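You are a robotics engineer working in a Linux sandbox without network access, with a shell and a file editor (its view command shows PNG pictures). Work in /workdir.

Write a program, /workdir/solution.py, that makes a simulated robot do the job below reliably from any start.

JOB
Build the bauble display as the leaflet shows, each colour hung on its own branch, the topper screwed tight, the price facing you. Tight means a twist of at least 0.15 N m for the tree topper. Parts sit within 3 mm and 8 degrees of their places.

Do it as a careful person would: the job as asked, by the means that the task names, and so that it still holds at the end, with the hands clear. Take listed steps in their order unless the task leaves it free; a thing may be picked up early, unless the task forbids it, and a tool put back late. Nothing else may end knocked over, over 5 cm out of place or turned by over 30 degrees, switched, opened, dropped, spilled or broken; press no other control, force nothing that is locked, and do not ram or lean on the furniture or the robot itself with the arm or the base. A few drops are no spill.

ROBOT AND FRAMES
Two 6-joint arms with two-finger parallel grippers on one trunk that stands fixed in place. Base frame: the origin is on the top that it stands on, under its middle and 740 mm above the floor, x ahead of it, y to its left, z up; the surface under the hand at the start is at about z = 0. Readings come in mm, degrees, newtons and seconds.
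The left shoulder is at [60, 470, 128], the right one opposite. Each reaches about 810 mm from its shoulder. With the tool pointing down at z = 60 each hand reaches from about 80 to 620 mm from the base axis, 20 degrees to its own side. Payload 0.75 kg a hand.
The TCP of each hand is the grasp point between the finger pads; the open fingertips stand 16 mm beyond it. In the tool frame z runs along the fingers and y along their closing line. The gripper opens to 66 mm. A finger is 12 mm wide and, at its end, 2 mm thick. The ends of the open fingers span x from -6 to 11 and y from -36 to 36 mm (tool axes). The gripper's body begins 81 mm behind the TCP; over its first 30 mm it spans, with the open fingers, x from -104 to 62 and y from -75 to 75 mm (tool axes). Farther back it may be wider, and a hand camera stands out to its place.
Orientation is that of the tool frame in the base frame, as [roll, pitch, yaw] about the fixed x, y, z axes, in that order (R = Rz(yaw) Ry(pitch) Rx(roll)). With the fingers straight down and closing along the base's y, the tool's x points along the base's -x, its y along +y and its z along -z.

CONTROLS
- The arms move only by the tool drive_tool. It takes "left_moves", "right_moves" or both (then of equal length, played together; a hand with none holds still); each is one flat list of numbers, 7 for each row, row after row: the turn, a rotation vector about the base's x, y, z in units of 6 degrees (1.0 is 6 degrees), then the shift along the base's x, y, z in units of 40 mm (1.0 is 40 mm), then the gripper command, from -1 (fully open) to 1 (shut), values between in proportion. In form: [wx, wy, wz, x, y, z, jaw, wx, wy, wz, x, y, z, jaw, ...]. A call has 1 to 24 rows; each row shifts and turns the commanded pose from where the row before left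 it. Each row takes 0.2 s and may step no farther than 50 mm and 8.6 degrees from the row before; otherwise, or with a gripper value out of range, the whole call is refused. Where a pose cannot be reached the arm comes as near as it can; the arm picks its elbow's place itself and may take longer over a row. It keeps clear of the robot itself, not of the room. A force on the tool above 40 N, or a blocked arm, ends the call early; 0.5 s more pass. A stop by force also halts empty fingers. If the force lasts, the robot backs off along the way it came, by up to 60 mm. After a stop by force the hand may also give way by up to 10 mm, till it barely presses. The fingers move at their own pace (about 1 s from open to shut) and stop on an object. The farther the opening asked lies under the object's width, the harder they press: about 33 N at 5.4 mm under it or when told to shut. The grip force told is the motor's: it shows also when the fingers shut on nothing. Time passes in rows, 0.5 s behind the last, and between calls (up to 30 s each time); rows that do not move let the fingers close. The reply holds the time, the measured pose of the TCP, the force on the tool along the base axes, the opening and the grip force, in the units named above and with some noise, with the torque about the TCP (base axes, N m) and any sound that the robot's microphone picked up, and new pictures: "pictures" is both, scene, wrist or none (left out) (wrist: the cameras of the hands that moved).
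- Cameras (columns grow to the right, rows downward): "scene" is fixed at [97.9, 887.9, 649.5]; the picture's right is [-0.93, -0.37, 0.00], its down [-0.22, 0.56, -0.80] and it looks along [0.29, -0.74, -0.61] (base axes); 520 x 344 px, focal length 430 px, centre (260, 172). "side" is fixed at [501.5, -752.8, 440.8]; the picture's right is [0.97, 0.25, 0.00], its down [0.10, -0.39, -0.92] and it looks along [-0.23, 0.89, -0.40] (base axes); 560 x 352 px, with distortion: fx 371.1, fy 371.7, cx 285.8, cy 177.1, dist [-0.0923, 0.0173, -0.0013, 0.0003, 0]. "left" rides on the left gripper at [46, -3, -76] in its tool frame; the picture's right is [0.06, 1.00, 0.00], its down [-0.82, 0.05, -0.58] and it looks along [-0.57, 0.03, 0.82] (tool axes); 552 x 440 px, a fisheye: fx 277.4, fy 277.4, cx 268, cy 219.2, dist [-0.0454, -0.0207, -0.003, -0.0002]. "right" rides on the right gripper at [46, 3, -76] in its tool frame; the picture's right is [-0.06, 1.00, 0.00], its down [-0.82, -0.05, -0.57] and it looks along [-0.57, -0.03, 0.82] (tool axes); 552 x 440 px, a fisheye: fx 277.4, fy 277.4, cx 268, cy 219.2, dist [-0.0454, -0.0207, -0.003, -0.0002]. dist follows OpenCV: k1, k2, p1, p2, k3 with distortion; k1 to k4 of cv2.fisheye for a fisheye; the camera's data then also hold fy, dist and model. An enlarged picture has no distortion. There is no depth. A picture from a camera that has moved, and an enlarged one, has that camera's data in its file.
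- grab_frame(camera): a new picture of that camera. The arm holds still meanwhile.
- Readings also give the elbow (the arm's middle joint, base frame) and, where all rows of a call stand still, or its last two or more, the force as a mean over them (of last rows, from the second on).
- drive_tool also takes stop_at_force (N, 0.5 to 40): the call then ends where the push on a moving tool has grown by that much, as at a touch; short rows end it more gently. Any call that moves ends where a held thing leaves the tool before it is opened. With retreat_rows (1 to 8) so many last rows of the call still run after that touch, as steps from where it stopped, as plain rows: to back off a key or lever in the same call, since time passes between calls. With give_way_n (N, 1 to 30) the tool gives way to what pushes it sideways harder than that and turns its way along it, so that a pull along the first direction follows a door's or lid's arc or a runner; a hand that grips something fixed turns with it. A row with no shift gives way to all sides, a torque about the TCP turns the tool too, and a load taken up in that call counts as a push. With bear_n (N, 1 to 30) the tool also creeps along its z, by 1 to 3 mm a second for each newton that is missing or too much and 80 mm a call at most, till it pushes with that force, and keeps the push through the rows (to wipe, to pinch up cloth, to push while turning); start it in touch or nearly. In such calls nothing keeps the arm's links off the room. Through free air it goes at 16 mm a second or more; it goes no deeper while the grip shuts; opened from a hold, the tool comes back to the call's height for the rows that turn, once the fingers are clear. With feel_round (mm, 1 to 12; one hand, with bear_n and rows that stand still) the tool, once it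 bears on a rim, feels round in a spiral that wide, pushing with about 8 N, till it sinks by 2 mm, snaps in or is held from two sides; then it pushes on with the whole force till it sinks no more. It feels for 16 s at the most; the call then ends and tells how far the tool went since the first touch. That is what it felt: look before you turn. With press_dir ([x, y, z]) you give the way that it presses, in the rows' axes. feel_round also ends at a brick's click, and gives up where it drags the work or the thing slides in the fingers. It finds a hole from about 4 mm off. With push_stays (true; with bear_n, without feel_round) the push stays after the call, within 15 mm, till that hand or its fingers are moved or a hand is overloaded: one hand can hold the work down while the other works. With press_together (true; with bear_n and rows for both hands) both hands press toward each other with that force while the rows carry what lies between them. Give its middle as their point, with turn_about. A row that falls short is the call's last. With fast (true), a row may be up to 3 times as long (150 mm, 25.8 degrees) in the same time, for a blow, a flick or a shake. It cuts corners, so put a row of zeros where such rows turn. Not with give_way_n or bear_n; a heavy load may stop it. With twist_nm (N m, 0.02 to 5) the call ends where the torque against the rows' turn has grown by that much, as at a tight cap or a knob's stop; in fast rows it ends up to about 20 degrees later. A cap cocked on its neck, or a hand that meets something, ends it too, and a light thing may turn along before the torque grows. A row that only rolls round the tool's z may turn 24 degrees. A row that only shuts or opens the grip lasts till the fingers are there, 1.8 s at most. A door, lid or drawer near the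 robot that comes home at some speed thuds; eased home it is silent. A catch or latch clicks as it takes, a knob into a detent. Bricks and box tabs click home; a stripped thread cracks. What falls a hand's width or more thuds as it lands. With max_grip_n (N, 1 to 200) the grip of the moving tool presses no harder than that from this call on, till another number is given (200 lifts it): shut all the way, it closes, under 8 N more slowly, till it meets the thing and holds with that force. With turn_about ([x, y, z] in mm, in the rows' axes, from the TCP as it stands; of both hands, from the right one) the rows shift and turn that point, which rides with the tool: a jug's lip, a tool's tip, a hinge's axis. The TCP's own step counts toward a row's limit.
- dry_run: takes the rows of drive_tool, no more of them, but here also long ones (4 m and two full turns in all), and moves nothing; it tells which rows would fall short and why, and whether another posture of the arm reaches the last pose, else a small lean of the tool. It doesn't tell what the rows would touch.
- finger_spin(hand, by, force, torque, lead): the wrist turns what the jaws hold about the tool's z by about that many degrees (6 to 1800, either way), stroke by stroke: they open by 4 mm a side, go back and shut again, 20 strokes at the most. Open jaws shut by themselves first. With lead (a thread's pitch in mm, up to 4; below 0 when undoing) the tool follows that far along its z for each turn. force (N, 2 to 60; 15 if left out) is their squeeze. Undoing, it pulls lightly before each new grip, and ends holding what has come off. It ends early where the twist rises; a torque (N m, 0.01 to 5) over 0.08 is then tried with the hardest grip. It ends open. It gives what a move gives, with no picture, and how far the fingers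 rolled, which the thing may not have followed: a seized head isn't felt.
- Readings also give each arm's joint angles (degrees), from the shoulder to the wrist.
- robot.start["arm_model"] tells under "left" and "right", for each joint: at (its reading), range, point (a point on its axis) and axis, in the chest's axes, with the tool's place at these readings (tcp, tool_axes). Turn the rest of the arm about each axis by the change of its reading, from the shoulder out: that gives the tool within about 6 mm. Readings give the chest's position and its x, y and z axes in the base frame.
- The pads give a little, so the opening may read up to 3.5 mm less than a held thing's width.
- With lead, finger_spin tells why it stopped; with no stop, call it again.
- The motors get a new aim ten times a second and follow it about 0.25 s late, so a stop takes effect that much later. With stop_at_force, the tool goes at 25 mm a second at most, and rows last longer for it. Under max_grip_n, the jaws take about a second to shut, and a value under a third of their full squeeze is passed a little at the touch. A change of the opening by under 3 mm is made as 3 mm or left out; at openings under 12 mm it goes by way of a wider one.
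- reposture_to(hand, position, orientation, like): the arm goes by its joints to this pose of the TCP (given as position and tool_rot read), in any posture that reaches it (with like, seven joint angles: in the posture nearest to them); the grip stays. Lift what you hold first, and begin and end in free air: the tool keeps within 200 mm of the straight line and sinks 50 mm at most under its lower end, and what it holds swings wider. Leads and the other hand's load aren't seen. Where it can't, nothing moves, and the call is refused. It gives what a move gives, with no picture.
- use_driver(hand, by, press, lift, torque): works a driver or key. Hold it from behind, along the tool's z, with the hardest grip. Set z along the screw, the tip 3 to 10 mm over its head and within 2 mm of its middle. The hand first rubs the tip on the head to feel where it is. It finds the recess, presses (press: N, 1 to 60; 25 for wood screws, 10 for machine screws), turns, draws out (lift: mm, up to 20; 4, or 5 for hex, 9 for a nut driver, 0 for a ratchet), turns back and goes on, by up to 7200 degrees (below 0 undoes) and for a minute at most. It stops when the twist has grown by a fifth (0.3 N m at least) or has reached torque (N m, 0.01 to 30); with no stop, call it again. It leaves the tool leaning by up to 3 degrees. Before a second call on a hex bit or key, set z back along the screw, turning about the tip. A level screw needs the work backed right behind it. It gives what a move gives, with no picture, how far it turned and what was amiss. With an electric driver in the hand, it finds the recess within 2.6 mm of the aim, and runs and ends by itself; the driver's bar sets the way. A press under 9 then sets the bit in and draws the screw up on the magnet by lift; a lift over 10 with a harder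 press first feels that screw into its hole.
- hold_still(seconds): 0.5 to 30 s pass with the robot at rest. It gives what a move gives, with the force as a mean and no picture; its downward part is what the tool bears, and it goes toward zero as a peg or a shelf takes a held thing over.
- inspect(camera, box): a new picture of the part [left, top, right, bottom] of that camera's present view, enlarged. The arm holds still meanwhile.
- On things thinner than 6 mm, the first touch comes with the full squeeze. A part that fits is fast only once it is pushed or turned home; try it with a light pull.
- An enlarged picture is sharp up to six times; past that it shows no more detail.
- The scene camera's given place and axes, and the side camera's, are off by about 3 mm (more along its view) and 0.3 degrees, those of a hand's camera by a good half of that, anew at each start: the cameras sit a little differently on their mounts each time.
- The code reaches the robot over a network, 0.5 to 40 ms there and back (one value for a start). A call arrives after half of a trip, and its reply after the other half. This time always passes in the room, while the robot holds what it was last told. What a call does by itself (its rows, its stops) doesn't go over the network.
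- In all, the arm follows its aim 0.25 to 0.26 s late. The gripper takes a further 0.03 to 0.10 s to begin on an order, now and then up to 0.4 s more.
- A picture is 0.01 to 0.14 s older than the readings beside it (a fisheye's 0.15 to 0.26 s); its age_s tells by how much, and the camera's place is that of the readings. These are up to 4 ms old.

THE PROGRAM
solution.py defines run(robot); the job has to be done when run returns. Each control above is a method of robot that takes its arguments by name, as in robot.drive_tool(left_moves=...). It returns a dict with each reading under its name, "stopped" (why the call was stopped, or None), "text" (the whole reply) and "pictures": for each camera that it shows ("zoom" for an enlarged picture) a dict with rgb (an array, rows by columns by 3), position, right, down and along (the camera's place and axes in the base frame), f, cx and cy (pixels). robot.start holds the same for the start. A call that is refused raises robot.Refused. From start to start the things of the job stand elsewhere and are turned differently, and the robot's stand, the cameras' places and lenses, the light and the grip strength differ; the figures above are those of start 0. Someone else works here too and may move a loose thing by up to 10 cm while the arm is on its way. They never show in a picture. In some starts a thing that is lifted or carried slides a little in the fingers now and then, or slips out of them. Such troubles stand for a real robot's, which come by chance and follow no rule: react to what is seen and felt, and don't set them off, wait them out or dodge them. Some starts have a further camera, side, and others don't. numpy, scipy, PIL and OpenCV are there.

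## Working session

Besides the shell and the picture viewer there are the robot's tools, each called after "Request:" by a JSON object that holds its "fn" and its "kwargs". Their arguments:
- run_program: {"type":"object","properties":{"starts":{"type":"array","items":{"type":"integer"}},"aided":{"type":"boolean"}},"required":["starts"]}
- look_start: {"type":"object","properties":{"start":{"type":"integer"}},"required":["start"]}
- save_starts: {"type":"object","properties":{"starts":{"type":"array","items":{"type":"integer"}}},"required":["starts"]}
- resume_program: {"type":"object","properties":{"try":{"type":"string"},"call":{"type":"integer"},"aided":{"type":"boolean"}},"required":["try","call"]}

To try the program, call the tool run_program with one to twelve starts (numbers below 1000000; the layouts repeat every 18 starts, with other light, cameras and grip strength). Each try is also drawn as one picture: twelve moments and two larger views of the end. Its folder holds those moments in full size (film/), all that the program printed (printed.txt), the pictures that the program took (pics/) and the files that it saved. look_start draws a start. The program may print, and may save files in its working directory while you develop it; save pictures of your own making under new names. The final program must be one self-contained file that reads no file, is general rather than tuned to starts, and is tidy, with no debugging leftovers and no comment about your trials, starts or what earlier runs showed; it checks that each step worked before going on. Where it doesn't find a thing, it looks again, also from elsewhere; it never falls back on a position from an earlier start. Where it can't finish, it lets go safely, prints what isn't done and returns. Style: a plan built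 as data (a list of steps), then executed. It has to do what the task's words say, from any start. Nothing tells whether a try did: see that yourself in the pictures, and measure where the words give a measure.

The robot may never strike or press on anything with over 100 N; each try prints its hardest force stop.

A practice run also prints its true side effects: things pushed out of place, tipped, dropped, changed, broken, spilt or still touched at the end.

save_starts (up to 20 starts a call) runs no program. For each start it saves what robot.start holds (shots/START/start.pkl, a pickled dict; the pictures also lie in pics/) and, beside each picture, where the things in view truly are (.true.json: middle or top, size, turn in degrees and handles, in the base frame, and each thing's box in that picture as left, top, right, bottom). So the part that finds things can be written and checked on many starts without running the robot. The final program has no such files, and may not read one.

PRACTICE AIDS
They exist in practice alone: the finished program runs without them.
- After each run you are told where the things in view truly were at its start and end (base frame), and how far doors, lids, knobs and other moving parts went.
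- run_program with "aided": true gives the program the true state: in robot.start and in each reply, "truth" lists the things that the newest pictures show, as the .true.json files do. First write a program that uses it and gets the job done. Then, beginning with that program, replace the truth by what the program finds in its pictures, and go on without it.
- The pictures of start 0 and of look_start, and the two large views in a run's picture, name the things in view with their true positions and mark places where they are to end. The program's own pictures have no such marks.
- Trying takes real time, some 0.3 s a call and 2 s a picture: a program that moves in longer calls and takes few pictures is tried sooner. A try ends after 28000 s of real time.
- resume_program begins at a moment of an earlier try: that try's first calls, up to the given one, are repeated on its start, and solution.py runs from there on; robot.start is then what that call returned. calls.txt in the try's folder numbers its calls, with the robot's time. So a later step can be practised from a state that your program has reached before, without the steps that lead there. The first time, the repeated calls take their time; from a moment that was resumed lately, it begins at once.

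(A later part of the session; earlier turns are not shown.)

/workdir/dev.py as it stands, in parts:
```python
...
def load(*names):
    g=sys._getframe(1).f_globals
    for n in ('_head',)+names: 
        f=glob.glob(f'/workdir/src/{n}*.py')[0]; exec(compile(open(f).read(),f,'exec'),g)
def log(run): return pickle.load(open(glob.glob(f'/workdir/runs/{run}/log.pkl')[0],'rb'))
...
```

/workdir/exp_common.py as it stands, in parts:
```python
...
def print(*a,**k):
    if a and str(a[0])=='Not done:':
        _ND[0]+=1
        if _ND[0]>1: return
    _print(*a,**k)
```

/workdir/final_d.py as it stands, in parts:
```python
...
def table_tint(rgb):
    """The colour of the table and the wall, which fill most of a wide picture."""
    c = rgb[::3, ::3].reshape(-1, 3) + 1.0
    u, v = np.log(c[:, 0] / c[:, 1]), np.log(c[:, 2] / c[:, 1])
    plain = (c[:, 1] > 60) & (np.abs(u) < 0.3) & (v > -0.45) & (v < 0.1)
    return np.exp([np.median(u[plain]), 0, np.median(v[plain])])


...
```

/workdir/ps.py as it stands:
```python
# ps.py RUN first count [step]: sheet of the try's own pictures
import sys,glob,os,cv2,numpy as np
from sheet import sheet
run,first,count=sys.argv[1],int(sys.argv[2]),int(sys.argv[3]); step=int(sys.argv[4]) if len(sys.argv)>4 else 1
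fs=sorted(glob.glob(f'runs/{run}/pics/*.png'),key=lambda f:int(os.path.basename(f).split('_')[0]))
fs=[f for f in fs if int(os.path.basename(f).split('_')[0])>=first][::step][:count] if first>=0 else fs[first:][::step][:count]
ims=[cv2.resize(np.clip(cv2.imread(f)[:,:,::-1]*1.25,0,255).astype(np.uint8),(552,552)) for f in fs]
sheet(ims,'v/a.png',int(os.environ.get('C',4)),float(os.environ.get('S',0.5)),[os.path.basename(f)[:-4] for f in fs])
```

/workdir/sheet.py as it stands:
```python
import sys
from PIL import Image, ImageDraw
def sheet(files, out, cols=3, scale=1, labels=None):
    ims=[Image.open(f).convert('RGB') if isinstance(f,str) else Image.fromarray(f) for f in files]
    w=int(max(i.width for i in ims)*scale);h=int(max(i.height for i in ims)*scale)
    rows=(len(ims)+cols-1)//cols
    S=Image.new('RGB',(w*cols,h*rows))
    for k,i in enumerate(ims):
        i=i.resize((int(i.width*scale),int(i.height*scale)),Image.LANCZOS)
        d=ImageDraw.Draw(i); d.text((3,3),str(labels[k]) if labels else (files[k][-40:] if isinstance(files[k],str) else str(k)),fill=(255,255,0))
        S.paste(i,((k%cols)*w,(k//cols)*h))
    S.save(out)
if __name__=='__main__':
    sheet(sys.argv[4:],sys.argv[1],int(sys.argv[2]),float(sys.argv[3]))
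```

View /workdir/v/a.png

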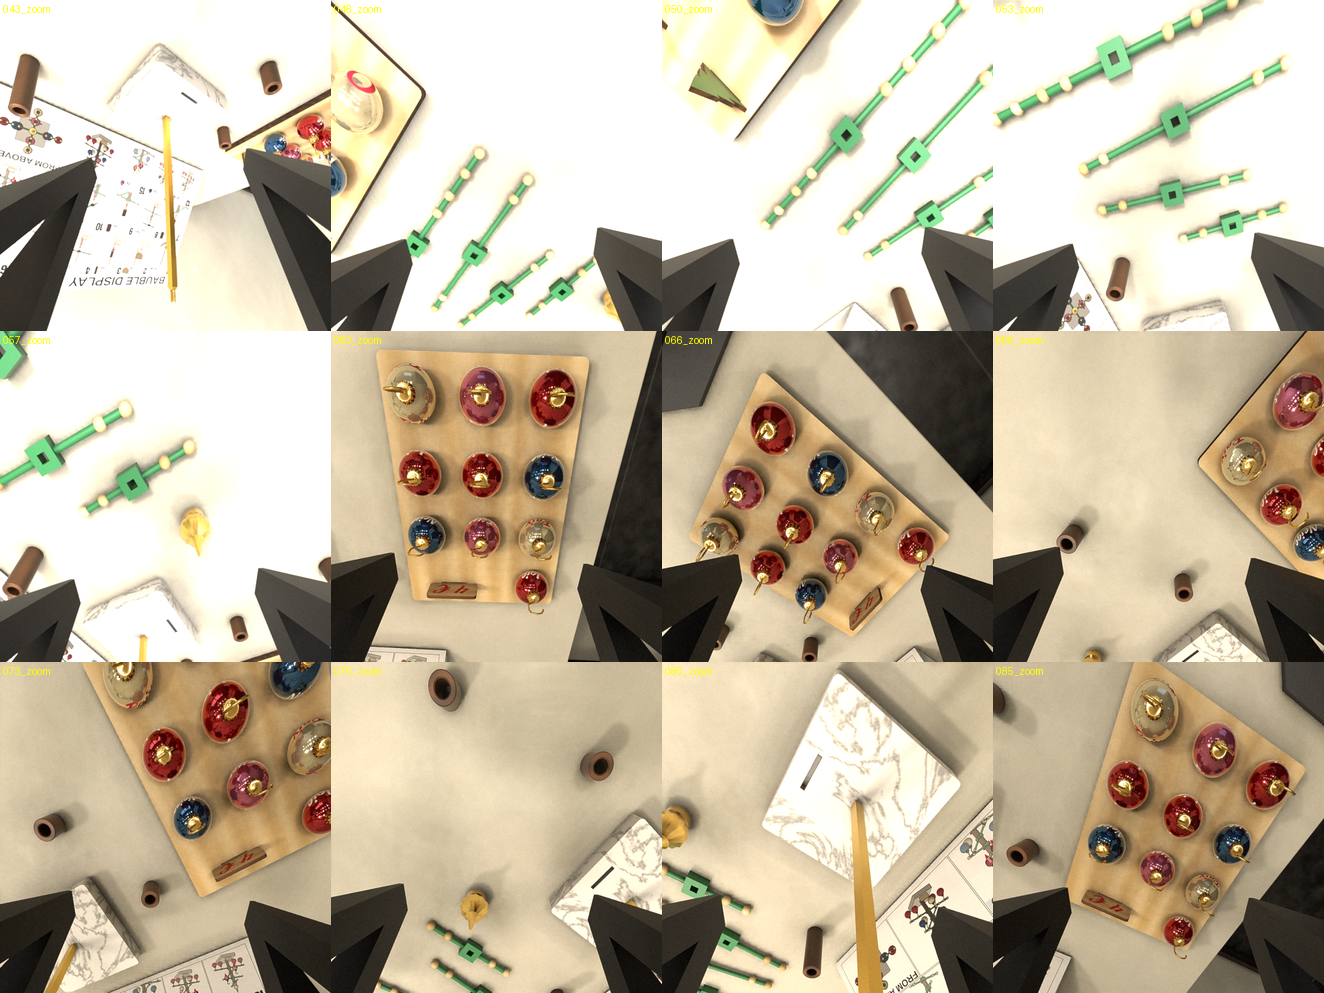

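```bash
cd /workdir && sed -n 180,260p src/d_models.py; cat src/c_vision.py | sed -n 28,400p
```

```text
SPOTS = np.array(list(product(np.arange(30, 580, 2.5), np.arange(-320, 560, 2.5))))


def candidates(pictures, kind, most, fallen):
    """Poses at which some pictures may show a kind of part, each with its picture, its probes and how well its edges show."""
    ways = [(kind.standing, kind.probes, kind.body.shapes, [5, 5, 1.5, 0.3, 0.3, 12])]
    if fallen:
        ways.append((kind.lying, kind.probes[:kind.plain], kind.body.shapes[:kind.plain], [10, 10, 10, 5, 5, 12]))
    for picture, (rests, probes, shapes, spread) in product(pictures, ways):
        for guess in sightings(picture, probes, rests, SPOTS, most):
            if isinstance(kind, Tag) and carry(inverse(guess), picture.camera[:3, 3])[1] > 0:
                guess = guess @ upright(0, -4, 0, 180)
            place, fit = fit_body([picture], shapes, guess, spread, reaches=(6, 4, 2.5, 2))
            yield place, picture, probes, fit.support[0] / kind.crisp * picture.share_in_view(kind.body.cloud_at(place)[:, :3])


def fit_hook(pictures, thing, cover):
    """The pose of a bauble whose ball is about where it is thought to be."""
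    places = pose(thing.place[:3, 3]) @ ANY_WAY[ANY_WAY[:, 2, 2] > -0.6]
    score = np.prod([likeness(picture, [("near brass", 1, WIRE)], places) for picture in pictures], axis=0)
    fits = []
    for _ in range(6):
        guess = places[score.argmax()]
        score[(places[:, :3, :3] * guess[:3, :3]).sum((1, 2)) > 1 + 2 * np.cos(np.radians(35))] = 0
        fits.append(fit_body(pictures, thing.body.shapes, guess, [4, 4, 4, 6, 6, 6], cover, reaches=(14, 10, 6, 4, 2.5, 2)))
    return max(fits, key=lambda found: np.dot(found[1].support, found[1].counts))[0]


def recognise(pictures, things, fallen=False):
    """Gives a place to each lost thing that some pictures show well enough; the surest ones claim their pixels first."""
    def take(thing, place):
        thing.place = place
        for picture in pictures:
            picture.claim(thing.body.shapes, place)

    for thing in things:
        if thing.place is not None:
            take(thing, thing.place)
    offers = {}
    for least, thing in product((0.9, 0.75, 0.6), things):
        if not thing.lost:
            continue
        kind = thing.kind
        if kind not in offers:
            offers[kind] = list(candidates(pictures, kind, 3 + sum(other.lost and other.kind is kind for other in things), fallen))
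        rated = [(edges * min(1, likeness(picture, probes, place[None])[0]) ** 2, place) for place, picture, probes, edges in offers[kind]]
        for score, place in sorted(rated, key=lambda pair: -pair[0]):
            cloud = kind.body.cloud_at(place)
            if score > least and all(other.body.gap(other.place, cloud) > -3 for other in things if other.place is not None):
                take(thing, place)
                break

def table_tint(rgb):
    """The colour of the table and the wall, which fill most of a wide picture."""
    c = rgb[::3, ::3].reshape(-1, 3) + 1.0
    u, v = np.log(c[:, 0] / c[:, 1]), np.log(c[:, 2] / c[:, 1])
    plain = (c[:, 1] > 60) & (np.abs(u) < 0.3) & (v > -0.45) & (v < 0.1)
    return np.exp([np.median(u[plain]), 0, np.median(v[plain])])


def sample(image, uv):
    xy = np.ascontiguousarray(uv, np.float32).reshape(-1, uv.shape[-2], 2)
    out = [cv2.remap(image, xy[k:k + 30000], None, cv2.INTER_LINEAR, borderMode=cv2.BORDER_REPLICATE) for k in range(0, len(xy), 30000)]
    return np.concatenate(out).reshape(uv.shape[:-1] + image.shape[2:])


def camera_pose(data):
    axes = np.array([data["right"], data["down"], data["along"]], float).T
    return pose(data["position"], Rotation.from_matrix(axes).as_matrix())


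def in_sight(eye, points, cover):
    """Which of some points an eye sees past some cover, given as (shapes, place, margin)."""
    clear = np.ones(len(points), bool)
    for shapes, place, margin in cover:
        back = inverse(place)
        there = carry(back, points)
        for shape in shapes:
            clear[clear] = ~shape.hides(carry(back, eye), there[clear], margin)
    return clear


class Picture:
    """A picture with its lens, its camera's pose, and what of the robot covers part of it."""

    def __init__(self, data, tint, camera=None, cover=()):
        self.camera, self.cover = camera_pose(data) if camera is None else camera, list(cover)
        self.f, self.centre = data["f"], np.array([data["cx"], data["cy"]]) - 0.5
        self.dist = data["dist"] if data.get("model") == "fisheye" else None
        self.colour = cv2.GaussianBlur(data["rgb"].astype(np.float32), (0, 0), 0.7) / tint.astype(np.float32)
        self.size = np.array(self.colour.shape[1::-1])
        logs = np.log(self.colour + 6)
        u, v, green = logs[..., 0] - logs[..., 1], logs[..., 2] - logs[..., 1], logs[..., 1]
        plain = (np.abs(u) < 0.04) & (np.abs(v) < 0.04) & (green > np.log(70))
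        level = np.median(green[plain]) if plain.mean() > 0.05 else np.log(140)
        self.features, self.maps = (u, v, green - level), {}
        self.unclaimed = np.ones(green.shape, np.float32)

    def material(self, name):
        if name not in self.maps:
            self.maps[name] = MATERIALS[name](*self.features).astype(np.float32)
        return self.maps[name]

    def bent(self, angle):
        return angle * (1 + sum(k * angle ** (2 * i + 2) for i, k in enumerate(self.dist)))

    def project(self, points):
        """Pixels of points given in the camera's frame."""
        if self.dist is None:
            return self.centre + self.f * points[:, :2] / np.maximum(points[:, 2:], 1e-3)
        r = np.linalg.norm(points[:, :2], axis=1, keepdims=True) + 1e-9
        return self.centre + self.f * points[:, :2] / r * self.bent(np.minimum(np.arctan2(r, points[:, 2:]), 1.3))

    def shows(self, points, border=4):
        uv = self.project(points)
        return (unit(points)[:, 2] > 0.5) & np.all((uv > border) & (uv < self.size - 1 - border), axis=1)

    def share_in_view(self, points):
        """The share of some points of the room that lie in the picture, clear of the robot."""
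        points = carry(inverse(self.camera), points)
        return (self.shows(points) & in_sight(np.zeros(3), points, self.cover)).mean()

    def claim(self, shapes, place):
        """Marks the pixels of a thing that has been found, so that they don't count for another."""
        seen = inverse(self.camera) @ place
        for shape in shapes:
            points = carry(seen, shape.outline(inverse(seen)[:3, 3], 4.0)[0])
            if len(points) > 2 and points[:, 2].min() > 20:
                hull = cv2.convexHull(np.round(self.project(points)).astype(np.int32))
                cv2.fillConvexPoly(self.unclaimed, hull, 0)
                cv2.polylines(self.unclaimed, [hull], True, 0, 7)


# ---------------------------------------------------------------- fitting shapes to pictures

class Outline:
    """Points on the edges of a body that a picture should show."""

    def __init__(self, picture, shapes, place, others, gap=4.0):
        eye = inverse(place)[:3, 3]
        parts, names = [], []
        for shape in shapes:
            if shape.material is None:
                continue
            spacing = max(0.15, gap * np.linalg.norm(shape.a.reshape(-1, 3).mean(0) - eye) / picture.f)
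            points, tangents, out, rim = shape.outline(eye, spacing)
            keep = picture.shows(carry(place, points))
            for other in shapes:
                if other is not shape and keep.any():
                    beyond = (rim[keep, None] & (other.material == shape.material)) * (points[keep] - eye)
                    keep[keep] = ~other.hides(eye, points[keep] + beyond, -0.05)
            parts.append(np.c_[points, tangents, out, rim][keep])
            names += [shape.material] * int(keep.sum())
        table = np.vstack(parts)
        keep = in_sight(np.zeros(3), carry(place, table[:, :3]), others)
        table, self.names = table[keep], np.array(names)[keep]
        self.picture, self.points, self.rim = picture, table[:, :3], table[:, 9] > 0
        self.uv = self.pixels(place)
        self.tolerance = np.clip(0.3 * picture.f / np.linalg.norm(self.points - eye, axis=1), 1, 2)
        along = unit(self.pixels(place, 0.05 * table[:, 3:6]) - self.uv)
        self.normals = along[:, ::-1] * [1, -1]
        self.normals *= np.where(((self.pixels(place, 0.05 * table[:, 6:9]) - self.uv) * self.normals).sum(1) < 0, -1, 1)[:, None]

    def pixels(self, place, offset=0.0):
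        return self.picture.project(carry(place, self.points + offset))

    def edges(self, reach):
        """For each point the offset of the likeliest edge along its normal, and a weight."""
        steps = np.arange(-reach - 3, reach + 3.1, 0.5)
        uv = self.uv[:, None] + steps[:, None] * self.normals[:, None]
        side = self.normals[:, None, ::-1] * [1.2, -1.2]
        colour = sum(sample(self.picture.colour, uv + k * side) for k in (-1, 0, 1)) / 3
        change = np.linalg.norm(colour[:, 2:] - colour[:, :-2], axis=2)
        slope, level = change[:, 4:-4], colour[:, 6:-6].mean(2) + 25
        peak = (slope[:, 1:-1] >= slope[:, :-2]) & (slope[:, 1:-1] > slope[:, 2:])
        trust = ramp(slope[:, 1:-1] / level, 0.015, 0.09) * peak
        for name in set(self.names):
            rows = self.names == name
            m = sample(self.picture.material(name), uv[rows])
            inner, outer = m[:, 2:-10], m[:, 10:-2]
            if name in ("dark", "marble"):
                trust[rows] *= ramp(inner - outer, 0.0, 0.1)
            elif name == "plywood":
                trust[rows] *= 0.3 + 0.7 * inner
            elif name == "mirror":
                trust[rows] = (ramp((slope[:, 1:-1] - change[:, 10:]) / level, 0.01, 0.06) * peak)[rows] * (1 - 0.9 * outer)
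            else:
                trust[rows] *= np.where(self.rim[rows, None], 0.15 * inner + 0.85 * ramp(inner - outer, 0, 0.4), np.minimum(inner, outer))
        offsets = steps[6:-6]
        score = trust * np.exp(-0.8 * (offsets / reach) ** 2) * (slope[:, 1:-1] / (slope.max(1, keepdims=True) + 1e-6)) ** 0.3
        rows, best = np.arange(len(score)), score.argmax(1)
        a, b, c = slope[rows, best], slope[rows, best + 1], slope[rows, best + 2]
        return offsets[best] + 0.25 * np.clip((c - a) / (2 * b - a - c + 1e-6), -1, 1), trust[rows, best]

    def slide(self, reach, turns=(0,)):
        """The shift and turn in the picture that best lays the outline on its materials."""
        blur = max(1.5, reach / 16)
        grid = np.array(list(product(np.arange(-reach, reach + 1, blur), repeat=2)))
        chosen = np.flatnonzero(self.rim)[::max(1, int(self.rim.sum()) // 150)]
        middle, best = self.uv.mean(0), (-np.inf, self.uv)
        slopes = {}
        for name in set(self.names[chosen]):
            smooth = cv2.GaussianBlur(self.picture.material(name), (0, 0), blur)
            slopes[name] = np.dstack(np.gradient(smooth)[::-1])
        for angle in turns:
            R = rot_z(angle)[:2, :2]
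            uv, score = middle + (self.uv - middle) @ R.T, np.zeros(len(grid))
            for name, slope in slopes.items():
                rows = chosen[self.names[chosen] == name]
                score -= (sample(slope, uv[rows] + grid[:, None]) * (self.normals[rows] @ R.T)).sum((1, 2))
            score *= 1 - 0.15 * (grid ** 2).sum(1) / reach ** 2
            if score.max() > best[0]:
                best = (score.max(), uv + grid[score.argmax()])
        return best[1]


class Fit:
    """Finds the numbers x for which layout(x) explains some pictures.

    layout(x) lists, for each picture, (picture, targets, cover): targets are (shapes, place) pairs to
    be matched, cover are (shapes, place, margin) that may hide them; a place is in the camera's frame.
    """

    def __init__(self, layout, spread, start=0.0, slide=0, turns=(0,), reaches=(10, 6, 4, 2.5, 2)):
        spread = np.asarray(spread, float)
        self.layout, self.prior = layout, np.linalg.inv(spread) if spread.ndim == 2 else np.diag(spread ** -2.0)
        self.x, self.information = np.zeros(len(spread)) + start, self.prior
        self.support, self.counts = [], []
        if slide:
            outlines, slopes = self.linear()
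            for outline, J in zip(outlines, slopes):
                if outline.rim.sum() > 10:
                    moved = (outline.slide(slide, turns) - outline.uv).ravel()
                    A, w = J.reshape(-1, len(self.x)), 3.0 / len(J)
                    self.information = self.information + w * A.T @ A
                    self.x = self.x + np.linalg.solve(self.information, w * A.T @ (moved - A @ self.x))
        for reach in reaches:
            self.refine(reach)

    def places(self, x):
        return [place for _, targets, _ in self.layout(x) for _, place in targets]

    def linear(self):
        outlines = [Outline(picture, shapes, place, [(s, p, 0.3) for k, (s, p) in enumerate(targets) if k != i] + list(cover))
                    for picture, targets, cover in self.layout(self.x) for i, (shapes, place) in enumerate(targets)]
        varied = [self.places(self.x + 0.01 * e) for e in np.eye(len(self.x))]
        return outlines, [np.stack([o.pixels(v[k]) - o.uv for v in varied], axis=2) / 0.01 for k, o in enumerate(outlines)]

    def refine(self, reach):
        self.outlines, slopes = self.linear()
        self.counts = [len(o.uv) for o in self.outlines]
        self.support = [0.0] * len(self.counts)
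        if not sum(self.counts):
            return
        A = np.vstack([np.einsum("nk,nkx->nx", o.normals, J) for o, J in zip(self.outlines, slopes)])
        offsets, trust = np.hstack([o.edges(reach) for o in self.outlines if len(o.uv)])
        step = np.zeros(len(self.x))
        for scale in np.geomspace(reach, max(0.5, reach / 5), 6):
            w = trust / (1 + ((offsets - A @ step) / scale) ** 2) ** 2 / max(1.5, reach / 2) ** 2
            self.information = self.prior + (A.T * w) @ A
            step = np.linalg.solve(self.information, (A.T * w) @ offsets - self.prior @ self.x)
        self.x = self.x + step
        self.found = (np.abs(offsets - A @ step) < np.hstack([o.tolerance for o in self.outlines])) & (trust > 0.25)
        self.support = [part.mean() if len(part) else 0.0 for part in np.split(self.found, np.cumsum(self.counts)[:-1])]


def fit_body(pictures, shapes, place, spread, cover=(), **options):
    """The pose near a guess at which some shapes lie on their edges in some pictures."""
    eyes = [inverse(picture.camera) for picture in pictures]
    hidden = [picture.cover + [(other, eye @ at, 0.5) for other, at in cover] for picture, eye in zip(pictures, eyes)]
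    fit = Fit(lambda x: [(picture, [(shapes, eye @ nudged(place, x))], others) for picture, eye, others in zip(pictures, eyes, hidden)],
              spread, **options)
    return nudged(place, fit.x), fit


def best_fit(pictures, shapes, place, spread, cover, slide, enough, turns=(0,)):
    """Like fit_body, but where too little of the outline is found it tries again from farther off."""
    fits = []
    for options in (dict(), dict(slide=slide / 2, turns=turns), dict(slide=slide, turns=turns)):
        fits.append(fit_body(pictures, shapes, place, spread, cover, reaches=(14, 10, 6, 4, 2.5, 2), **options))
        if min(fits[-1][1].support) > enough:
            break
    return max(fits, key=lambda found: np.dot(found[1].support, found[1].counts))


def likeness(picture, probes, places):
    """For each of some poses, how well a part's probes show their materials."""
    seen, score = inverse(picture.camera) @ places, 1.0
    for material, share, points in probes:
        points = (points @ seen[:, :3, :3].transpose(0, 2, 1) + seen[:, None, :3, 3]).reshape(-1, 3)
        values = sample(picture.material(material) * picture.unclaimed, picture.project(points).reshape(len(places), -1, 2))
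        score = score * (values * picture.shows(points).reshape(values.shape)).mean(1) / share
    return score


def sightings(picture, probes, rests, spots, most):
    """The likeliest poses of a part that rests in one of some ways at one of some spots."""
    material, _, points = probes[0]
    places = np.tile(rests[0], (len(spots), 1, 1))
    places[:, :2, 3] += spots
    core = carry(inverse(rests[0]), ring(5, 0, 5) + [0, 0, carry(rests[0], points)[:, 2].mean()])
    spots = spots[likeness(picture, [(material, 1, core)], places) > 0.1]
    if not len(spots):
        return []
    places = np.tile(np.array(rests), (len(spots), 1, 1, 1))
    places[:, :, :2, 3] += spots[:, None]
    places = places.reshape(-1, 4, 4)
    score = np.hstack([likeness(picture, probes, part) for part in np.array_split(places, 1 + len(places) // 20000)])
    found = []
    while score.max() > 0.35 and len(found) < most:
        near = np.linalg.norm(places[:, :2, 3] - places[score.argmax(), :2, 3], axis=1) < 20
        best = np.flatnonzero(near & (score > 0.93 * score.max()))
        found.append(places[best[np.linalg.norm(places[best, :2, 3] - places[best, :2, 3].mean(0), axis=1).argmin()]])
        score[near] = 0
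    return found
```

```bash
cd /workdir && cat dev.py | head -40; ls shots | tr '\n' ' '; python - <<'E'
import cv2,numpy as np
from sheet import sheet
ims=[cv2.imread(f'runs/056_start9220/pics/{n}.png')[:,:,::-1].copy() for n in ('000_scene','000_right','050_zoom','053_zoom')]
print([(im.max(2)>=254).mean().round(2) for im in ims],[(im.min(2)>=254).mean().round(2) for im in ims])
sheet([cv2.resize(i,(552,552)) for i in ims],'v/a.png',4,0.62,list('abcd'))
E
```

```text
import pickle,glob,os,sys
import numpy as np
np.set_printoptions(precision=2,suppress=True,linewidth=170)
def load(*names):
    g=sys._getframe(1).f_globals
    for n in ('_head',)+names: 
        f=glob.glob(f'/workdir/src/{n}*.py')[0]; exec(compile(open(f).read(),f,'exec'),g)
def log(run): return pickle.load(open(glob.glob(f'/workdir/runs/{run}/log.pkl')[0],'rb'))
def draw(fit,k=0,scale=1,gain=1.2):
    import cv2
    pics=[]
    for o in fit.outlines:
        if not any(o.picture is p for p in pics): pics.append(o.picture)
    pic=pics[k]; im=cv2.resize(np.clip(pic.colour*gain,0,255).astype(np.uint8),None,fx=scale,fy=scale,interpolation=cv2.INTER_CUBIC)
    P=fit.places(fit.x); i=0
    for o,pl in zip(fit.outlines,P):
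        n=len(o.uv)
        if o.picture is pic:
            for (u,v),f in zip(o.pixels(pl),fit.found[i:i+n]): cv2.circle(im,(int(((u+.5)*scale-.5)*16),int(((v+.5)*scale-.5)*16)),14,(0,255,255) if f else (255,0,255),-1,cv2.LINE_AA,4)
        i+=n
    return im
def campose(p):
    from scipy.spatial.transform import Rotation
    T=np.eye(4); T[:3,3]=p['position']; T[:3,:3]=Rotation.from_matrix(np.array([p['right'],p['down'],p['along']]).T).as_matrix(); return T
def raw(d):
    import cv2
    return d if d['rgb'].ndim==3 else dict(d,rgb=cv2.imdecode(d['rgb'],1))
def pics(run):
    import sys
    G=sys._getframe(1).f_globals
    P,X=pickle.load(open(glob.glob(f'/workdir/runs/{run}/pics.pkl')[0],'rb'))
    class Lazy:
        def __init__(s): s.c={}; s.raw=P
        def __len__(s): return len(P)
        def __getitem__(s,i):
            if i not in s.c:
                d,t,c,cov,last=P[i]; d=raw(d); w=last and last[2 if last[1]=='left' else 3]
                s.c[i]=G['Picture'](d,t,c,[(G['fingers'](round(w+1)).shapes,p,m) for p,m in cov[:1]])
            return s.c[i]
    return Lazy(),X
0 1 10 11 12 13 14 15 16 17 2 3 3009 4 5 50001 50002 50003 50004 50005 50006 50007 50008 50009 50010 50011 50012 50013 50014 50015 50016 50017 50018 50019 6 7 8 9 [np.float64(0.0), np.float64(0.39), np.float64(0.42), np.float64(0.24)] [np.float64(0.0), np.float64(0.08), np.float64(0.0), np.float64(0.0)]
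```

View /workdir/v/a.png

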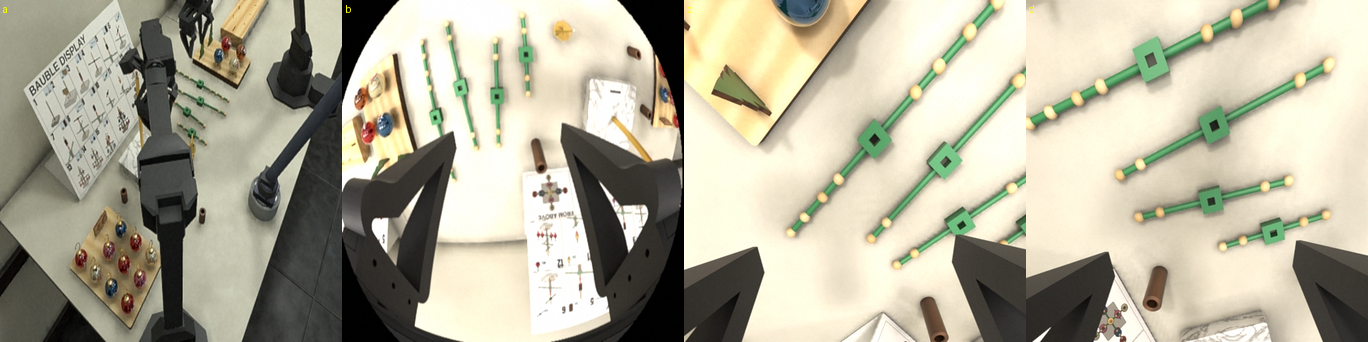

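Request:
{"fn": "save_starts", "kwargs": {"starts": [60001,60002,60003,60004,60005,60006,60007,60008,60009,60010,60011,60012,60013,60014,60015,60016,60017,60018,60019,60020]}}

```text
shots/60001: start.pkl, pics/000_scene.true.json, pics/000_right.true.json, pics/000_left.true.json, pics/000_side.true.json
shots/60002: start.pkl, pics/000_scene.true.json, pics/000_right.true.json, pics/000_left.true.json, pics/000_side.true.json
shots/60003: start.pkl, pics/000_scene.true.json, pics/000_right.true.json, pics/000_left.true.json, pics/000_side.true.json
shots/60004: start.pkl, pics/000_scene.true.json, pics/000_right.true.json, pics/000_left.true.json, pics/000_side.true.json
shots/60005: start.pkl, pics/000_scene.true.json, pics/000_right.true.json, pics/000_left.true.json, pics/000_side.true.json
shots/60006: start.pkl, pics/000_scene.true.json, pics/000_right.true.json, pics/000_left.true.json, pics/000_side.true.json
shots/60007: start.pkl, pics/000_scene.true.json, pics/000_right.true.json, pics/000_left.true.json, pics/000_side.true.json
shots/60008: start.pkl, pics/000_scene.true.json, pics/000_right.true.json, pics/000_left.true.json, pics/000_side.true.json
shots/60009: start.pkl, pics/000_scene.true.json, pics/000_right.true.json, pics/000_left.true.json, pics/000_side.true.json
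shots/60010: start.pkl, pics/000_scene.true.json, pics/000_right.true.json, pics/000_left.true.json, pics/000_side.true.json
shots/60011: start.pkl, pics/000_scene.true.json, pics/000_right.true.json, pics/000_left.true.json, pics/000_side.true.json
shots/60012: start.pkl, pics/000_scene.true.json, pics/000_right.true.json, pics/000_left.true.json, pics/000_side.true.json
shots/60013: start.pkl, pics/000_scene.true.json, pics/000_right.true.json, pics/000_left.true.json, pics/000_side.true.json
shots/60014: start.pkl, pics/000_scene.true.json, pics/000_right.true.json, pics/000_left.true.json, pics/000_side.true.json
shots/60015: start.pkl, pics/000_scene.true.json, pics/000_right.true.json, pics/000_left.true.json, pics/000_side.true.json
shots/60016: start.pkl, pics/000_scene.true.json, pics/000_right.true.json, pics/000_left.true.json, pics/000_side.true.json
shots/60017: start.pkl, pics/000_scene.true.json, pics/000_right.true.json, pics/000_left.true.json, pics/000_side.true.json
shots/60018: start.pkl, pics/000_scene.true.json, pics/000_right.true.json, pics/000_left.true.json, pics/000_side.true.json
shots/60019: start.pkl, pics/000_scene.true.json, pics/000_right.true.json, pics/000_left.true.json, pics/000_side.true.json
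shots/60020: start.pkl, pics/000_scene.true.json, pics/000_right.true.json, pics/000_left.true.json, pics/000_side.true.json
```

```bash
cd /workdir && cat > expo.py <<'E'
import glob,cv2,numpy as np,re,sys
D={}
for d in sorted(glob.glob('runs/*_start*'))+sorted(glob.glob('shots/*')):
    s=int(re.findall(r'\d+$',d)[0])
    if s in D: continue
    r=[]
    for c in ('left','right'):
        im=cv2.imread(f'{d}/pics/000_{c}.png')
        if im is None: break
        x=im[::3,::3,::-1].reshape(-1,3)+1.0; u,v=np.log(x[:,0]/x[:,1]),np.log(x[:,2]/x[:,1]); p=(x[:,1]>60)&(abs(u)<.3)&(v>-.45)&(v<.1)
        r+=[np.percentile(x[p].max(1),75),np.percentile(x[p,1],75)]
    else: D[s]=r
print(len(D))
for i,n in ((0,'left'),(2,'right')):
    o=sorted(D,key=lambda s:-D[s][i]-D[s][i+1]/100); print(n,'bright',[(s,int(D[s][i]),int(D[s][i+1])) for s in o[:9]]); print('   dark',[(s,int(D[s][i]),int(D[s][i+1])) for s in o[-6:]]); print('   pct',np.percentile([D[s][i] for s in D],[5,25,50,75,95]))
E
python expo.py
```

```text
118
left bright [(7333, 256, 255), (7986, 256, 253), (5917, 242, 215), (10096, 237, 219), (60009, 224, 207), (50017, 220, 201), (5587, 219, 203), (50012, 219, 202), (4616, 219, 196)]
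   dark [(5148, 153, 142), (4, 152, 147), (8096, 152, 143), (9111, 149, 149), (50019, 148, 142), (60012, 146, 134)]
   pct [153.85  170.25  187.625 205.    219.15 ]
right bright [(9220, 256, 256), (10, 254, 225), (4069, 238, 233), (4838, 237, 209), (7333, 225, 206), (5, 217, 199), (17, 213, 200), (5917, 211, 199), (7223, 211, 193)]
   dark [(50004, 151, 138), (3314, 149, 144), (50010, 148, 142), (4408, 144, 131), (9111, 143, 140), (50008, 134, 125)]
   pct [151.   170.   182.   198.75 213.6 ][ WARN:0@0.011] global loadsave.cpp:275 findDecoder imread_('runs/002_start13/pics/000_left.png'): can't open/read file: check file path/integrity
[ WARN:0@0.011] global loadsave.cpp:275 findDecoder imread_('runs/003_start13/pics/000_left.png'): can't open/read file: check file path/integrity
[ WARN:0@0.011] global loadsave.cpp:275 findDecoder imread_('runs/004_start13/pics/000_left.png'): can't open/read file: check file path/integrity
[ WARN:0@0.011] global loadsave.cpp:275 findDecoder imread_('runs/005_start0/pics/000_left.png'): can't open/read file: check file path/integrity
[ WARN:0@0.012] global loadsave.cpp:275 findDecoder imread_('runs/006_start0/pics/000_left.png'): can't open/read file: check file path/integrity
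[ WARN:0@0.012] global loadsave.cpp:275 findDecoder imread_('runs/006_start13/pics/000_left.png'): can't open/read file: check file path/integrity
[ WARN:0@0.012] global loadsave.cpp:275 findDecoder imread_('runs/006_start5/pics/000_left.png'): can't open/read file: check file path/integrity
[ WARN:0@0.012] global loadsave.cpp:275 findDecoder imread_('runs/007_start13/pics/000_left.png'): can't open/read file: check file path/integrity
[ WARN:0@0.012] global loadsave.cpp:275 findDecoder imread_('runs/008_start0/pics/000_left.png'): can't open/read file: check file path/integrity
[ WARN:0@0.012] global loadsave.cpp:275 findDecoder imread_('runs/008_start6/pics/000_left.png'): can't open/read file: check file path/integrity
[ WARN:0@0.012] global loadsave.cpp:275 findDecoder imread_('runs/009_start0/pics/000_left.png'): can't open/read file: check file path/integrity
[ WARN:0@0.012] global loadsave.cpp:275 findDecoder imread_('runs/009_start6/pics/000_left.png'): can't open/read file: check file path/integrity
[ WARN:0@0.012] global loadsave.cpp:275 findDecoder imread_('runs/010_start0/pics/000_left.png'): can't open/read file: check file path/integrity
[ WARN:0@0.012] global loadsave.cpp:275 findDecoder imread_('runs/010_start6/pics/000_left.png'): can't open/read file: check file path/integrity
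[ WARN:0@0.013] global loadsave.cpp:275 findDecoder imread_('runs/011_start0/pics/000_left.png'): can't open/read file: check file path/integrity
[ WARN:0@0.013] global loadsave.cpp:275 findDecoder imread_('runs/012_start0/pics/000_left.png'): can't open/read file: check file path/integrity
[ WARN:0@0.013] global loadsave.cpp:275 findDecoder imread_('runs/013_start0/pics/000_left.png'): can't open/read file: check file path/integrity
[ WARN:0@0.013] global loadsave.cpp:275 findDecoder imread_('runs/014_start0/pics/000_left.png'): can't open/read file: check file path/integrity
[ WARN:0@0.013] global loadsave.cpp:275 findDecoder imread_('runs/015_start0/pics/000_left.png'): can't open/read file: check file path/integrity
[ WARN:0@0.013] global loadsave.cpp:275 findDecoder imread_('runs/016_start0/pics/000_left.png'): can't open/read file: check file path/integrity
[ WARN:0@0.013] global loadsave.cpp:275 findDecoder imread_('runs/017_start0/pics/000_left.png'): can't open/read file: check file path/integrity
[ WARN:0@0.013] global loadsave.cpp:275 findDecoder imread_('runs/018_start0/pics/000_left.png'): can't open/read file: check file path/integrity
[ WARN:0@0.013] global loadsave.cpp:275 findDecoder imread_('runs/019_start0/pics/000_left.png'): can't open/read file: check file path/integrity
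[ WARN:0@0.013] global loadsave.cpp:275 findDecoder imread_('runs/019_start16/pics/000_left.png'): can't open/read file: check file path/integrity
[ WARN:0@0.014] global loadsave.cpp:275 findDecoder imread_('runs/019_start2/pics/000_left.png'): can't open/read file: check file path/integrity
[ WARN:0@0.014] global loadsave.cpp:275 findDecoder imread_('runs/020_start16/pics/000_left.png'): can't open/read file: check file path/integrity
[ WARN:0@0.014] global loadsave.cpp:275 findDecoder imread_('runs/021_start16/pics/000_left.png'): can't open/read file: check file path/integrity
[ WARN:0@0.014] global loadsave.cpp:275 findDecoder imread_('runs/022_start0/pics/000_left.png'): can't open/read file: check file path/integrity
[ WARN:0@0.014] global loadsave.cpp:275 findDecoder imread_('runs/022_start2/pics/000_left.png'): can't open/read file: check file path/integrity
[ WARN:0@0.014] global loadsave.cpp:275 findDecoder imread_('runs/022_start5/pics/000_left.png'): can't open/read file: check file path/integrity
[ WARN:0@0.014] global loadsave.cpp:275 findDecoder imread_('runs/022_start9/pics/000_left.png'): can't open/read file: check file path/integrity
[ WARN:0@0.014] global loadsave.cpp:275 findDecoder imread_('runs/023_start0/pics/000_left.png'): can't open/read file: check file path/integrity
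[ WARN:0@0.014] global loadsave.cpp:275 findDecoder imread_('runs/023_start13/pics/000_left.png'): can't open/read file: check file path/integrity
[ WARN:0@0.014] global loadsave.cpp:275 findDecoder imread_('runs/023_start9/pics/000_left.png'): can't open/read file: check file path/integrity
[ WARN:0@0.015] global loadsave.cpp:275 findDecoder imread_('runs/024_start9/pics/000_left.png'): can't open/read file: check file path/integrity
[ WARN:0@0.015] global loadsave.cpp:275 findDecoder imread_('runs/025_start9/pics/000_left.png'): can't open/read file: check file path/integrity
[ WARN:0@0.015] global loadsave.cpp:275 findDecoder imread_('runs/026_start9/pics/000_left.png'): can't open/read file: check file path/integrity
[ WARN:0@0.015] global loadsave.cpp:275 findDecoder imread_('runs/027_start9/pics/000_left.png'): can't open/read file: check file path/integrity
[ WARN:0@0.015] global loadsave.cpp:275 findDecoder imread_('runs/028_start9/pics/000_left.png'): can't open/read file: check file path/integrity
[ WARN:0@0.015] global loadsave.cpp:275 findDecoder imread_('runs/029_start9/pics/000_left.png'): can't open/read file: check file path/integrity
[ WARN:0@0.015] global loadsave.cpp:275 findDecoder imread_('runs/030_start9/pics/000_left.png'): can't open/read file: check file path/integrity
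[ WARN:0@0.015] global loadsave.cpp:275 findDecoder imread_('runs/031_start9/pics/000_left.png'): can't open/read file: check file path/integrity
[ WARN:0@0.015] global loadsave.cpp:275 findDecoder imread_('runs/032_start1/pics/000_left.png'): can't open/read file: check file path/integrity
[ WARN:0@0.015] global loadsave.cpp:275 findDecoder imread_('runs/032_start13/pics/000_left.png'): can't open/read file: check file path/integrity
[ WARN:0@0.016] global loadsave.cpp:275 findDecoder imread_('runs/032_start16/pics/000_left.png'): can't open/read file: check file path/integrity
[ WARN:0@0.016] global loadsave.cpp:275 findDecoder imread_('runs/032_start4/pics/000_left.png'): can't open/read file: check file path/integrity
[ WARN:0@0.016] global loadsave.cpp:275 findDecoder imread_('runs/033_start16/pics/000_left.png'): can't open/read file: check file path/integrity
[ WARN:0@0.016] global loadsave.cpp:275 findDecoder imread_('runs/034_start103/pics/000_left.png'): can't open/read file: check file path/integrity
[ WARN:0@0.016] global loadsave.cpp:275 findDecoder imread_('runs/034_start218/pics/000_left.png'): can't open/read file: check file path/integrity
[ WARN:0@0.016] global loadsave.cpp:275 findDecoder imread_('runs/034_start327/pics/000_left.png'): can't open/read file: check file path/integrity
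[ WARN:0@0.016] global loadsave.cpp:275 findDecoder imread_('runs/034_start439/pics/000_left.png'): can't open/read file: check file path/integrity
[ WARN:0@0.016] global loadsave.cpp:275 findDecoder imread_('runs/034_start551/pics/000_left.png'): can't open/read file: check file path/integrity
[ WARN:0@0.016] global loadsave.cpp:275 findDecoder imread_('runs/034_start674/pics/000_left.png'): can't open/read file: check file path/integrity
[ WARN:0@0.016] global loadsave.cpp:275 findDecoder imread_('runs/035_start218/pics/000_left.png'): can't open/read file: check file path/integrity
[ WARN:0@0.017] global loadsave.cpp:275 findDecoder imread_('runs/036_start1018/pics/000_left.png'): can't open/read file: check file path/integrity
[ WARN:0@0.017] global loadsave.cpp:275 findDecoder imread_('runs/036_start103/pics/000_left.png'): can't open/read file: check file path/integrity
[ WARN:0@0.017] global loadsave.cpp:275 findDecoder imread_('runs/036_start1128/pics/000_left.png'): can't open/read file: check file path/integrity
[ WARN:0@0.017] global loadsave.cpp:275 findDecoder imread_('runs/036_start1238/pics/000_left.png'): can't open/read file: check file path/integrity
[ WARN:0@0.017] global loadsave.cpp:275 findDecoder imread_('runs/036_start1347/pics/000_left.png'): can't open/read file: check file path/integrity
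[ WARN:0@0.017] global loadsave.cpp:275 findDecoder imread_('runs/036_start218/pics/000_left.png'): can't open/read file: check file path/integrity
[ WARN:0@0.017] global loadsave.cpp:275 findDecoder imread_('runs/036_start327/pics/000_left.png'): can't open/read file: check file path/integrity
[ WARN:0@0.017] global loadsave.cpp:275 findDecoder imread_('runs/036_start551/pics/000_left.png'): can't open/read file: check file path/integrity
[ WARN:0@0.017] global loadsave.cpp:275 findDecoder imread_('runs/036_start674/pics/000_left.png'): can't open/read file: check file path/integrity
[ WARN:0@0.017] global loadsave.cpp:275 findDecoder imread_('runs/036_start720/pics/000_left.png'): can't open/read file: check file path/integrity
[ WARN:0@0.018] global loadsave.cpp:275 findDecoder imread_('runs/036_start833/pics/000_left.png'): can't open/read file: check file path/integrity
[ WARN:0@0.018] global loadsave.cpp:275 findDecoder imread_('runs/036_start906/pics/000_left.png'): can't open/read file: check file path/integrity
[ WARN:0@0.018] global loadsave.cpp:275 findDecoder imread_('runs/037_start720/pics/000_left.png'): can't open/read file: check file path/integrity
[ WARN:0@0.018] global loadsave.cpp:275 findDecoder imread_('runs/038_start720/pics/000_left.png'): can't open/read file: check file path/integrity
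[ WARN:0@0.018] global loadsave.cpp:275 findDecoder imread_('runs/039_start720/pics/000_left.png'): can't open/read file: check file path/integrity
[ WARN:0@0.018] global loadsave.cpp:275 findDecoder imread_('runs/040_start1801/pics/000_left.png'): can't open/read file: check file path/integrity
[ WARN:0@0.018] global loadsave.cpp:275 findDecoder imread_('runs/040_start1912/pics/000_left.png'): can't open/read file: check file path/integrity
[ WARN:0@0.018] global loadsave.cpp:275 findDecoder imread_('runs/040_start2023/pics/000_left.png'): can't open/read file: check file path/integrity
[ WARN:0@0.018] global loadsave.cpp:275 findDecoder imread_('runs/040_start2133/pics/000_left.png'): can't open/read file: check file path/integrity
[ WARN:0@0.018] global loadsave.cpp:275 findDecoder imread_('runs/040_start2248/pics/000_left.png'): can't open/read file: check file path/integrity
[ WARN:0@0.018] global loadsave.cpp:275 findDecoder imread_('runs/040_start2357/pics/000_left.png'): can't open/read file: check file path/integrity
[ WARN:0@0.019] global loadsave.cpp:275 findDecoder imread_('runs/040_start2454/pics/000_left.png'): can't open/read file: check file path/integrity
[ WARN:0@0.019] global loadsave.cpp:275 findDecoder imread_('runs/040_start2564/pics/000_left.png'): can't open/read file: check file path/integrity
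[ WARN:0@0.019] global loadsave.cpp:275 findDecoder imread_('runs/040_start2676/pics/000_left.png'): can't open/read file: check file path/integrity
[ WARN:0@0.019] global loadsave.cpp:275 findDecoder imread_('runs/040_start2786/pics/000_left.png'): can't open/read file: check file path/integrity
[ WARN:0@0.019] global loadsave.cpp:275 findDecoder imread_('runs/040_start2895/pics/000_left.png'): can't open/read file: check file path/integrity
[ WARN:0@0.019] global loadsave.cpp:275 findDecoder imread_('runs/040_start3009/pics/000_left.png'): can't open/read file: check file path/integrity
[ WARN:0@0.019] global loadsave.cpp:275 findDecoder imread_('runs/042_start2133/pics/000_left.png'): can't open/read file: check file path/integrity
[ WARN:0@0.019] global loadsave.cpp:275 findDecoder imread_('runs/043_start2248/pics/000_left.png'): can't open/read file: check file path/integrity
[ WARN:0@0.019] global loadsave.cpp:275 findDecoder imread_('runs/044_start2786/pics/000_left.png'): can't open/read file: check file path/integrity
[ WARN:0@0.019] global loadsave.cpp:275 findDecoder imread_('runs/045_start2786/pics/000_left.png'): can't open/read file: check file path/integrity
[ WARN:0@0.020] global loadsave.cpp:275 findDecoder imread_('runs/046_start2786/pics/000_left.png'): can't open/read file: check file path/integrity
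[ WARN:0@0.020] global loadsave.cpp:275 findDecoder imread_('runs/047_start2786/pics/000_left.png'): can't open/read file: check file path/integrity
[ WARN:0@0.020] global loadsave.cpp:275 findDecoder imread_('runs/048_start2676/pics/000_left.png'): can't open/read file: check file path/integrity
```

```bash
cd /workdir && sed -i 's/^import glob/import os; os.environ["OPENCV_LOG_LEVEL"]="ERROR"\nimport glob/' expo.py && cat > t95.py <<'E'
from dev import *
load('a_','b_','c_')
from sheet import sheet
def tint2(rgb):
    c = rgb[::3, ::3].reshape(-1, 3) + 1.0
    u, v = np.log(c[:, 0] / c[:, 1]), np.log(c[:, 2] / c[:, 1])
    plain = (c[:, 1] > 60) & (c.max(1)<248) & (np.abs(u) < 0.3) & (v > -0.45) & (v < 0.1)
    return np.exp([np.median(u[plain]), 0, np.median(v[plain])]),plain.mean()
rd=lambda f:cv2.imread(f)[:,:,::-1].copy()
np.set_printoptions(precision=3)
for r,c in (('056_start9220','right'),('054_start7333','left'),('054_start7986','left'),('056_start9220','left')):
    im=rd(f'runs/{r}/pics/000_{c}.png'); print(r,c,table_tint(im),*tint2(im))
im=rd('runs/056_start9220/pics/050_zoom.png'); t=tint2(rd('runs/056_start9220/pics/000_right.png'))[0]
print('zoom tint',tint2(im))
for x,y in ((795,231),(808,216),(826,195),(838,180),(917,91),(937,68),(970,31),(872,238),(750,260),(900,150)):
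    x,y=int((x-684)/.62),int(y/.62); p=im[y-1:y+2,x-1:x+2].reshape(-1,3).mean(0); l=np.log(p/t+6); print(p.round(),(l[0]-l[1]).round(2),(l[2]-l[1]).round(2))
E
python t95.py; C=6 S=0.4 python ps.py 054_start7333 10 18 12
```

```text
056_start9220 right [1.016 1.    0.905] [1.055 1.    0.889] 0.2216430050280982
054_start7333 left [1.065 1.    0.855] [1.093 1.    0.837] 0.2980257320319432
054_start7986 left [1.089 1.    0.829] [1.122 1.    0.819] 0.2629029872818693
056_start9220 left [1.081 1.    0.844] [1.081 1.    0.844] 0.5680272108843537
zoom tint (array([1.051, 1.   , 0.889]), np.float64(0.33725189035916825))
[ 95. 137.  84.] -0.4 -0.35
[202. 197. 144.] -0.03 -0.19
[139. 158. 101.] -0.18 -0.32
[255. 246. 181.] -0.02 -0.18
[255. 255. 186.] -0.05 -0.19
[254. 253. 189.] -0.05 -0.17
[254. 254. 207.] -0.05 -0.09
[255. 222. 151.] 0.08 -0.26
[60. 57. 51.] -0.0 0.01
[251. 240. 216.] -0.01 0.01
```

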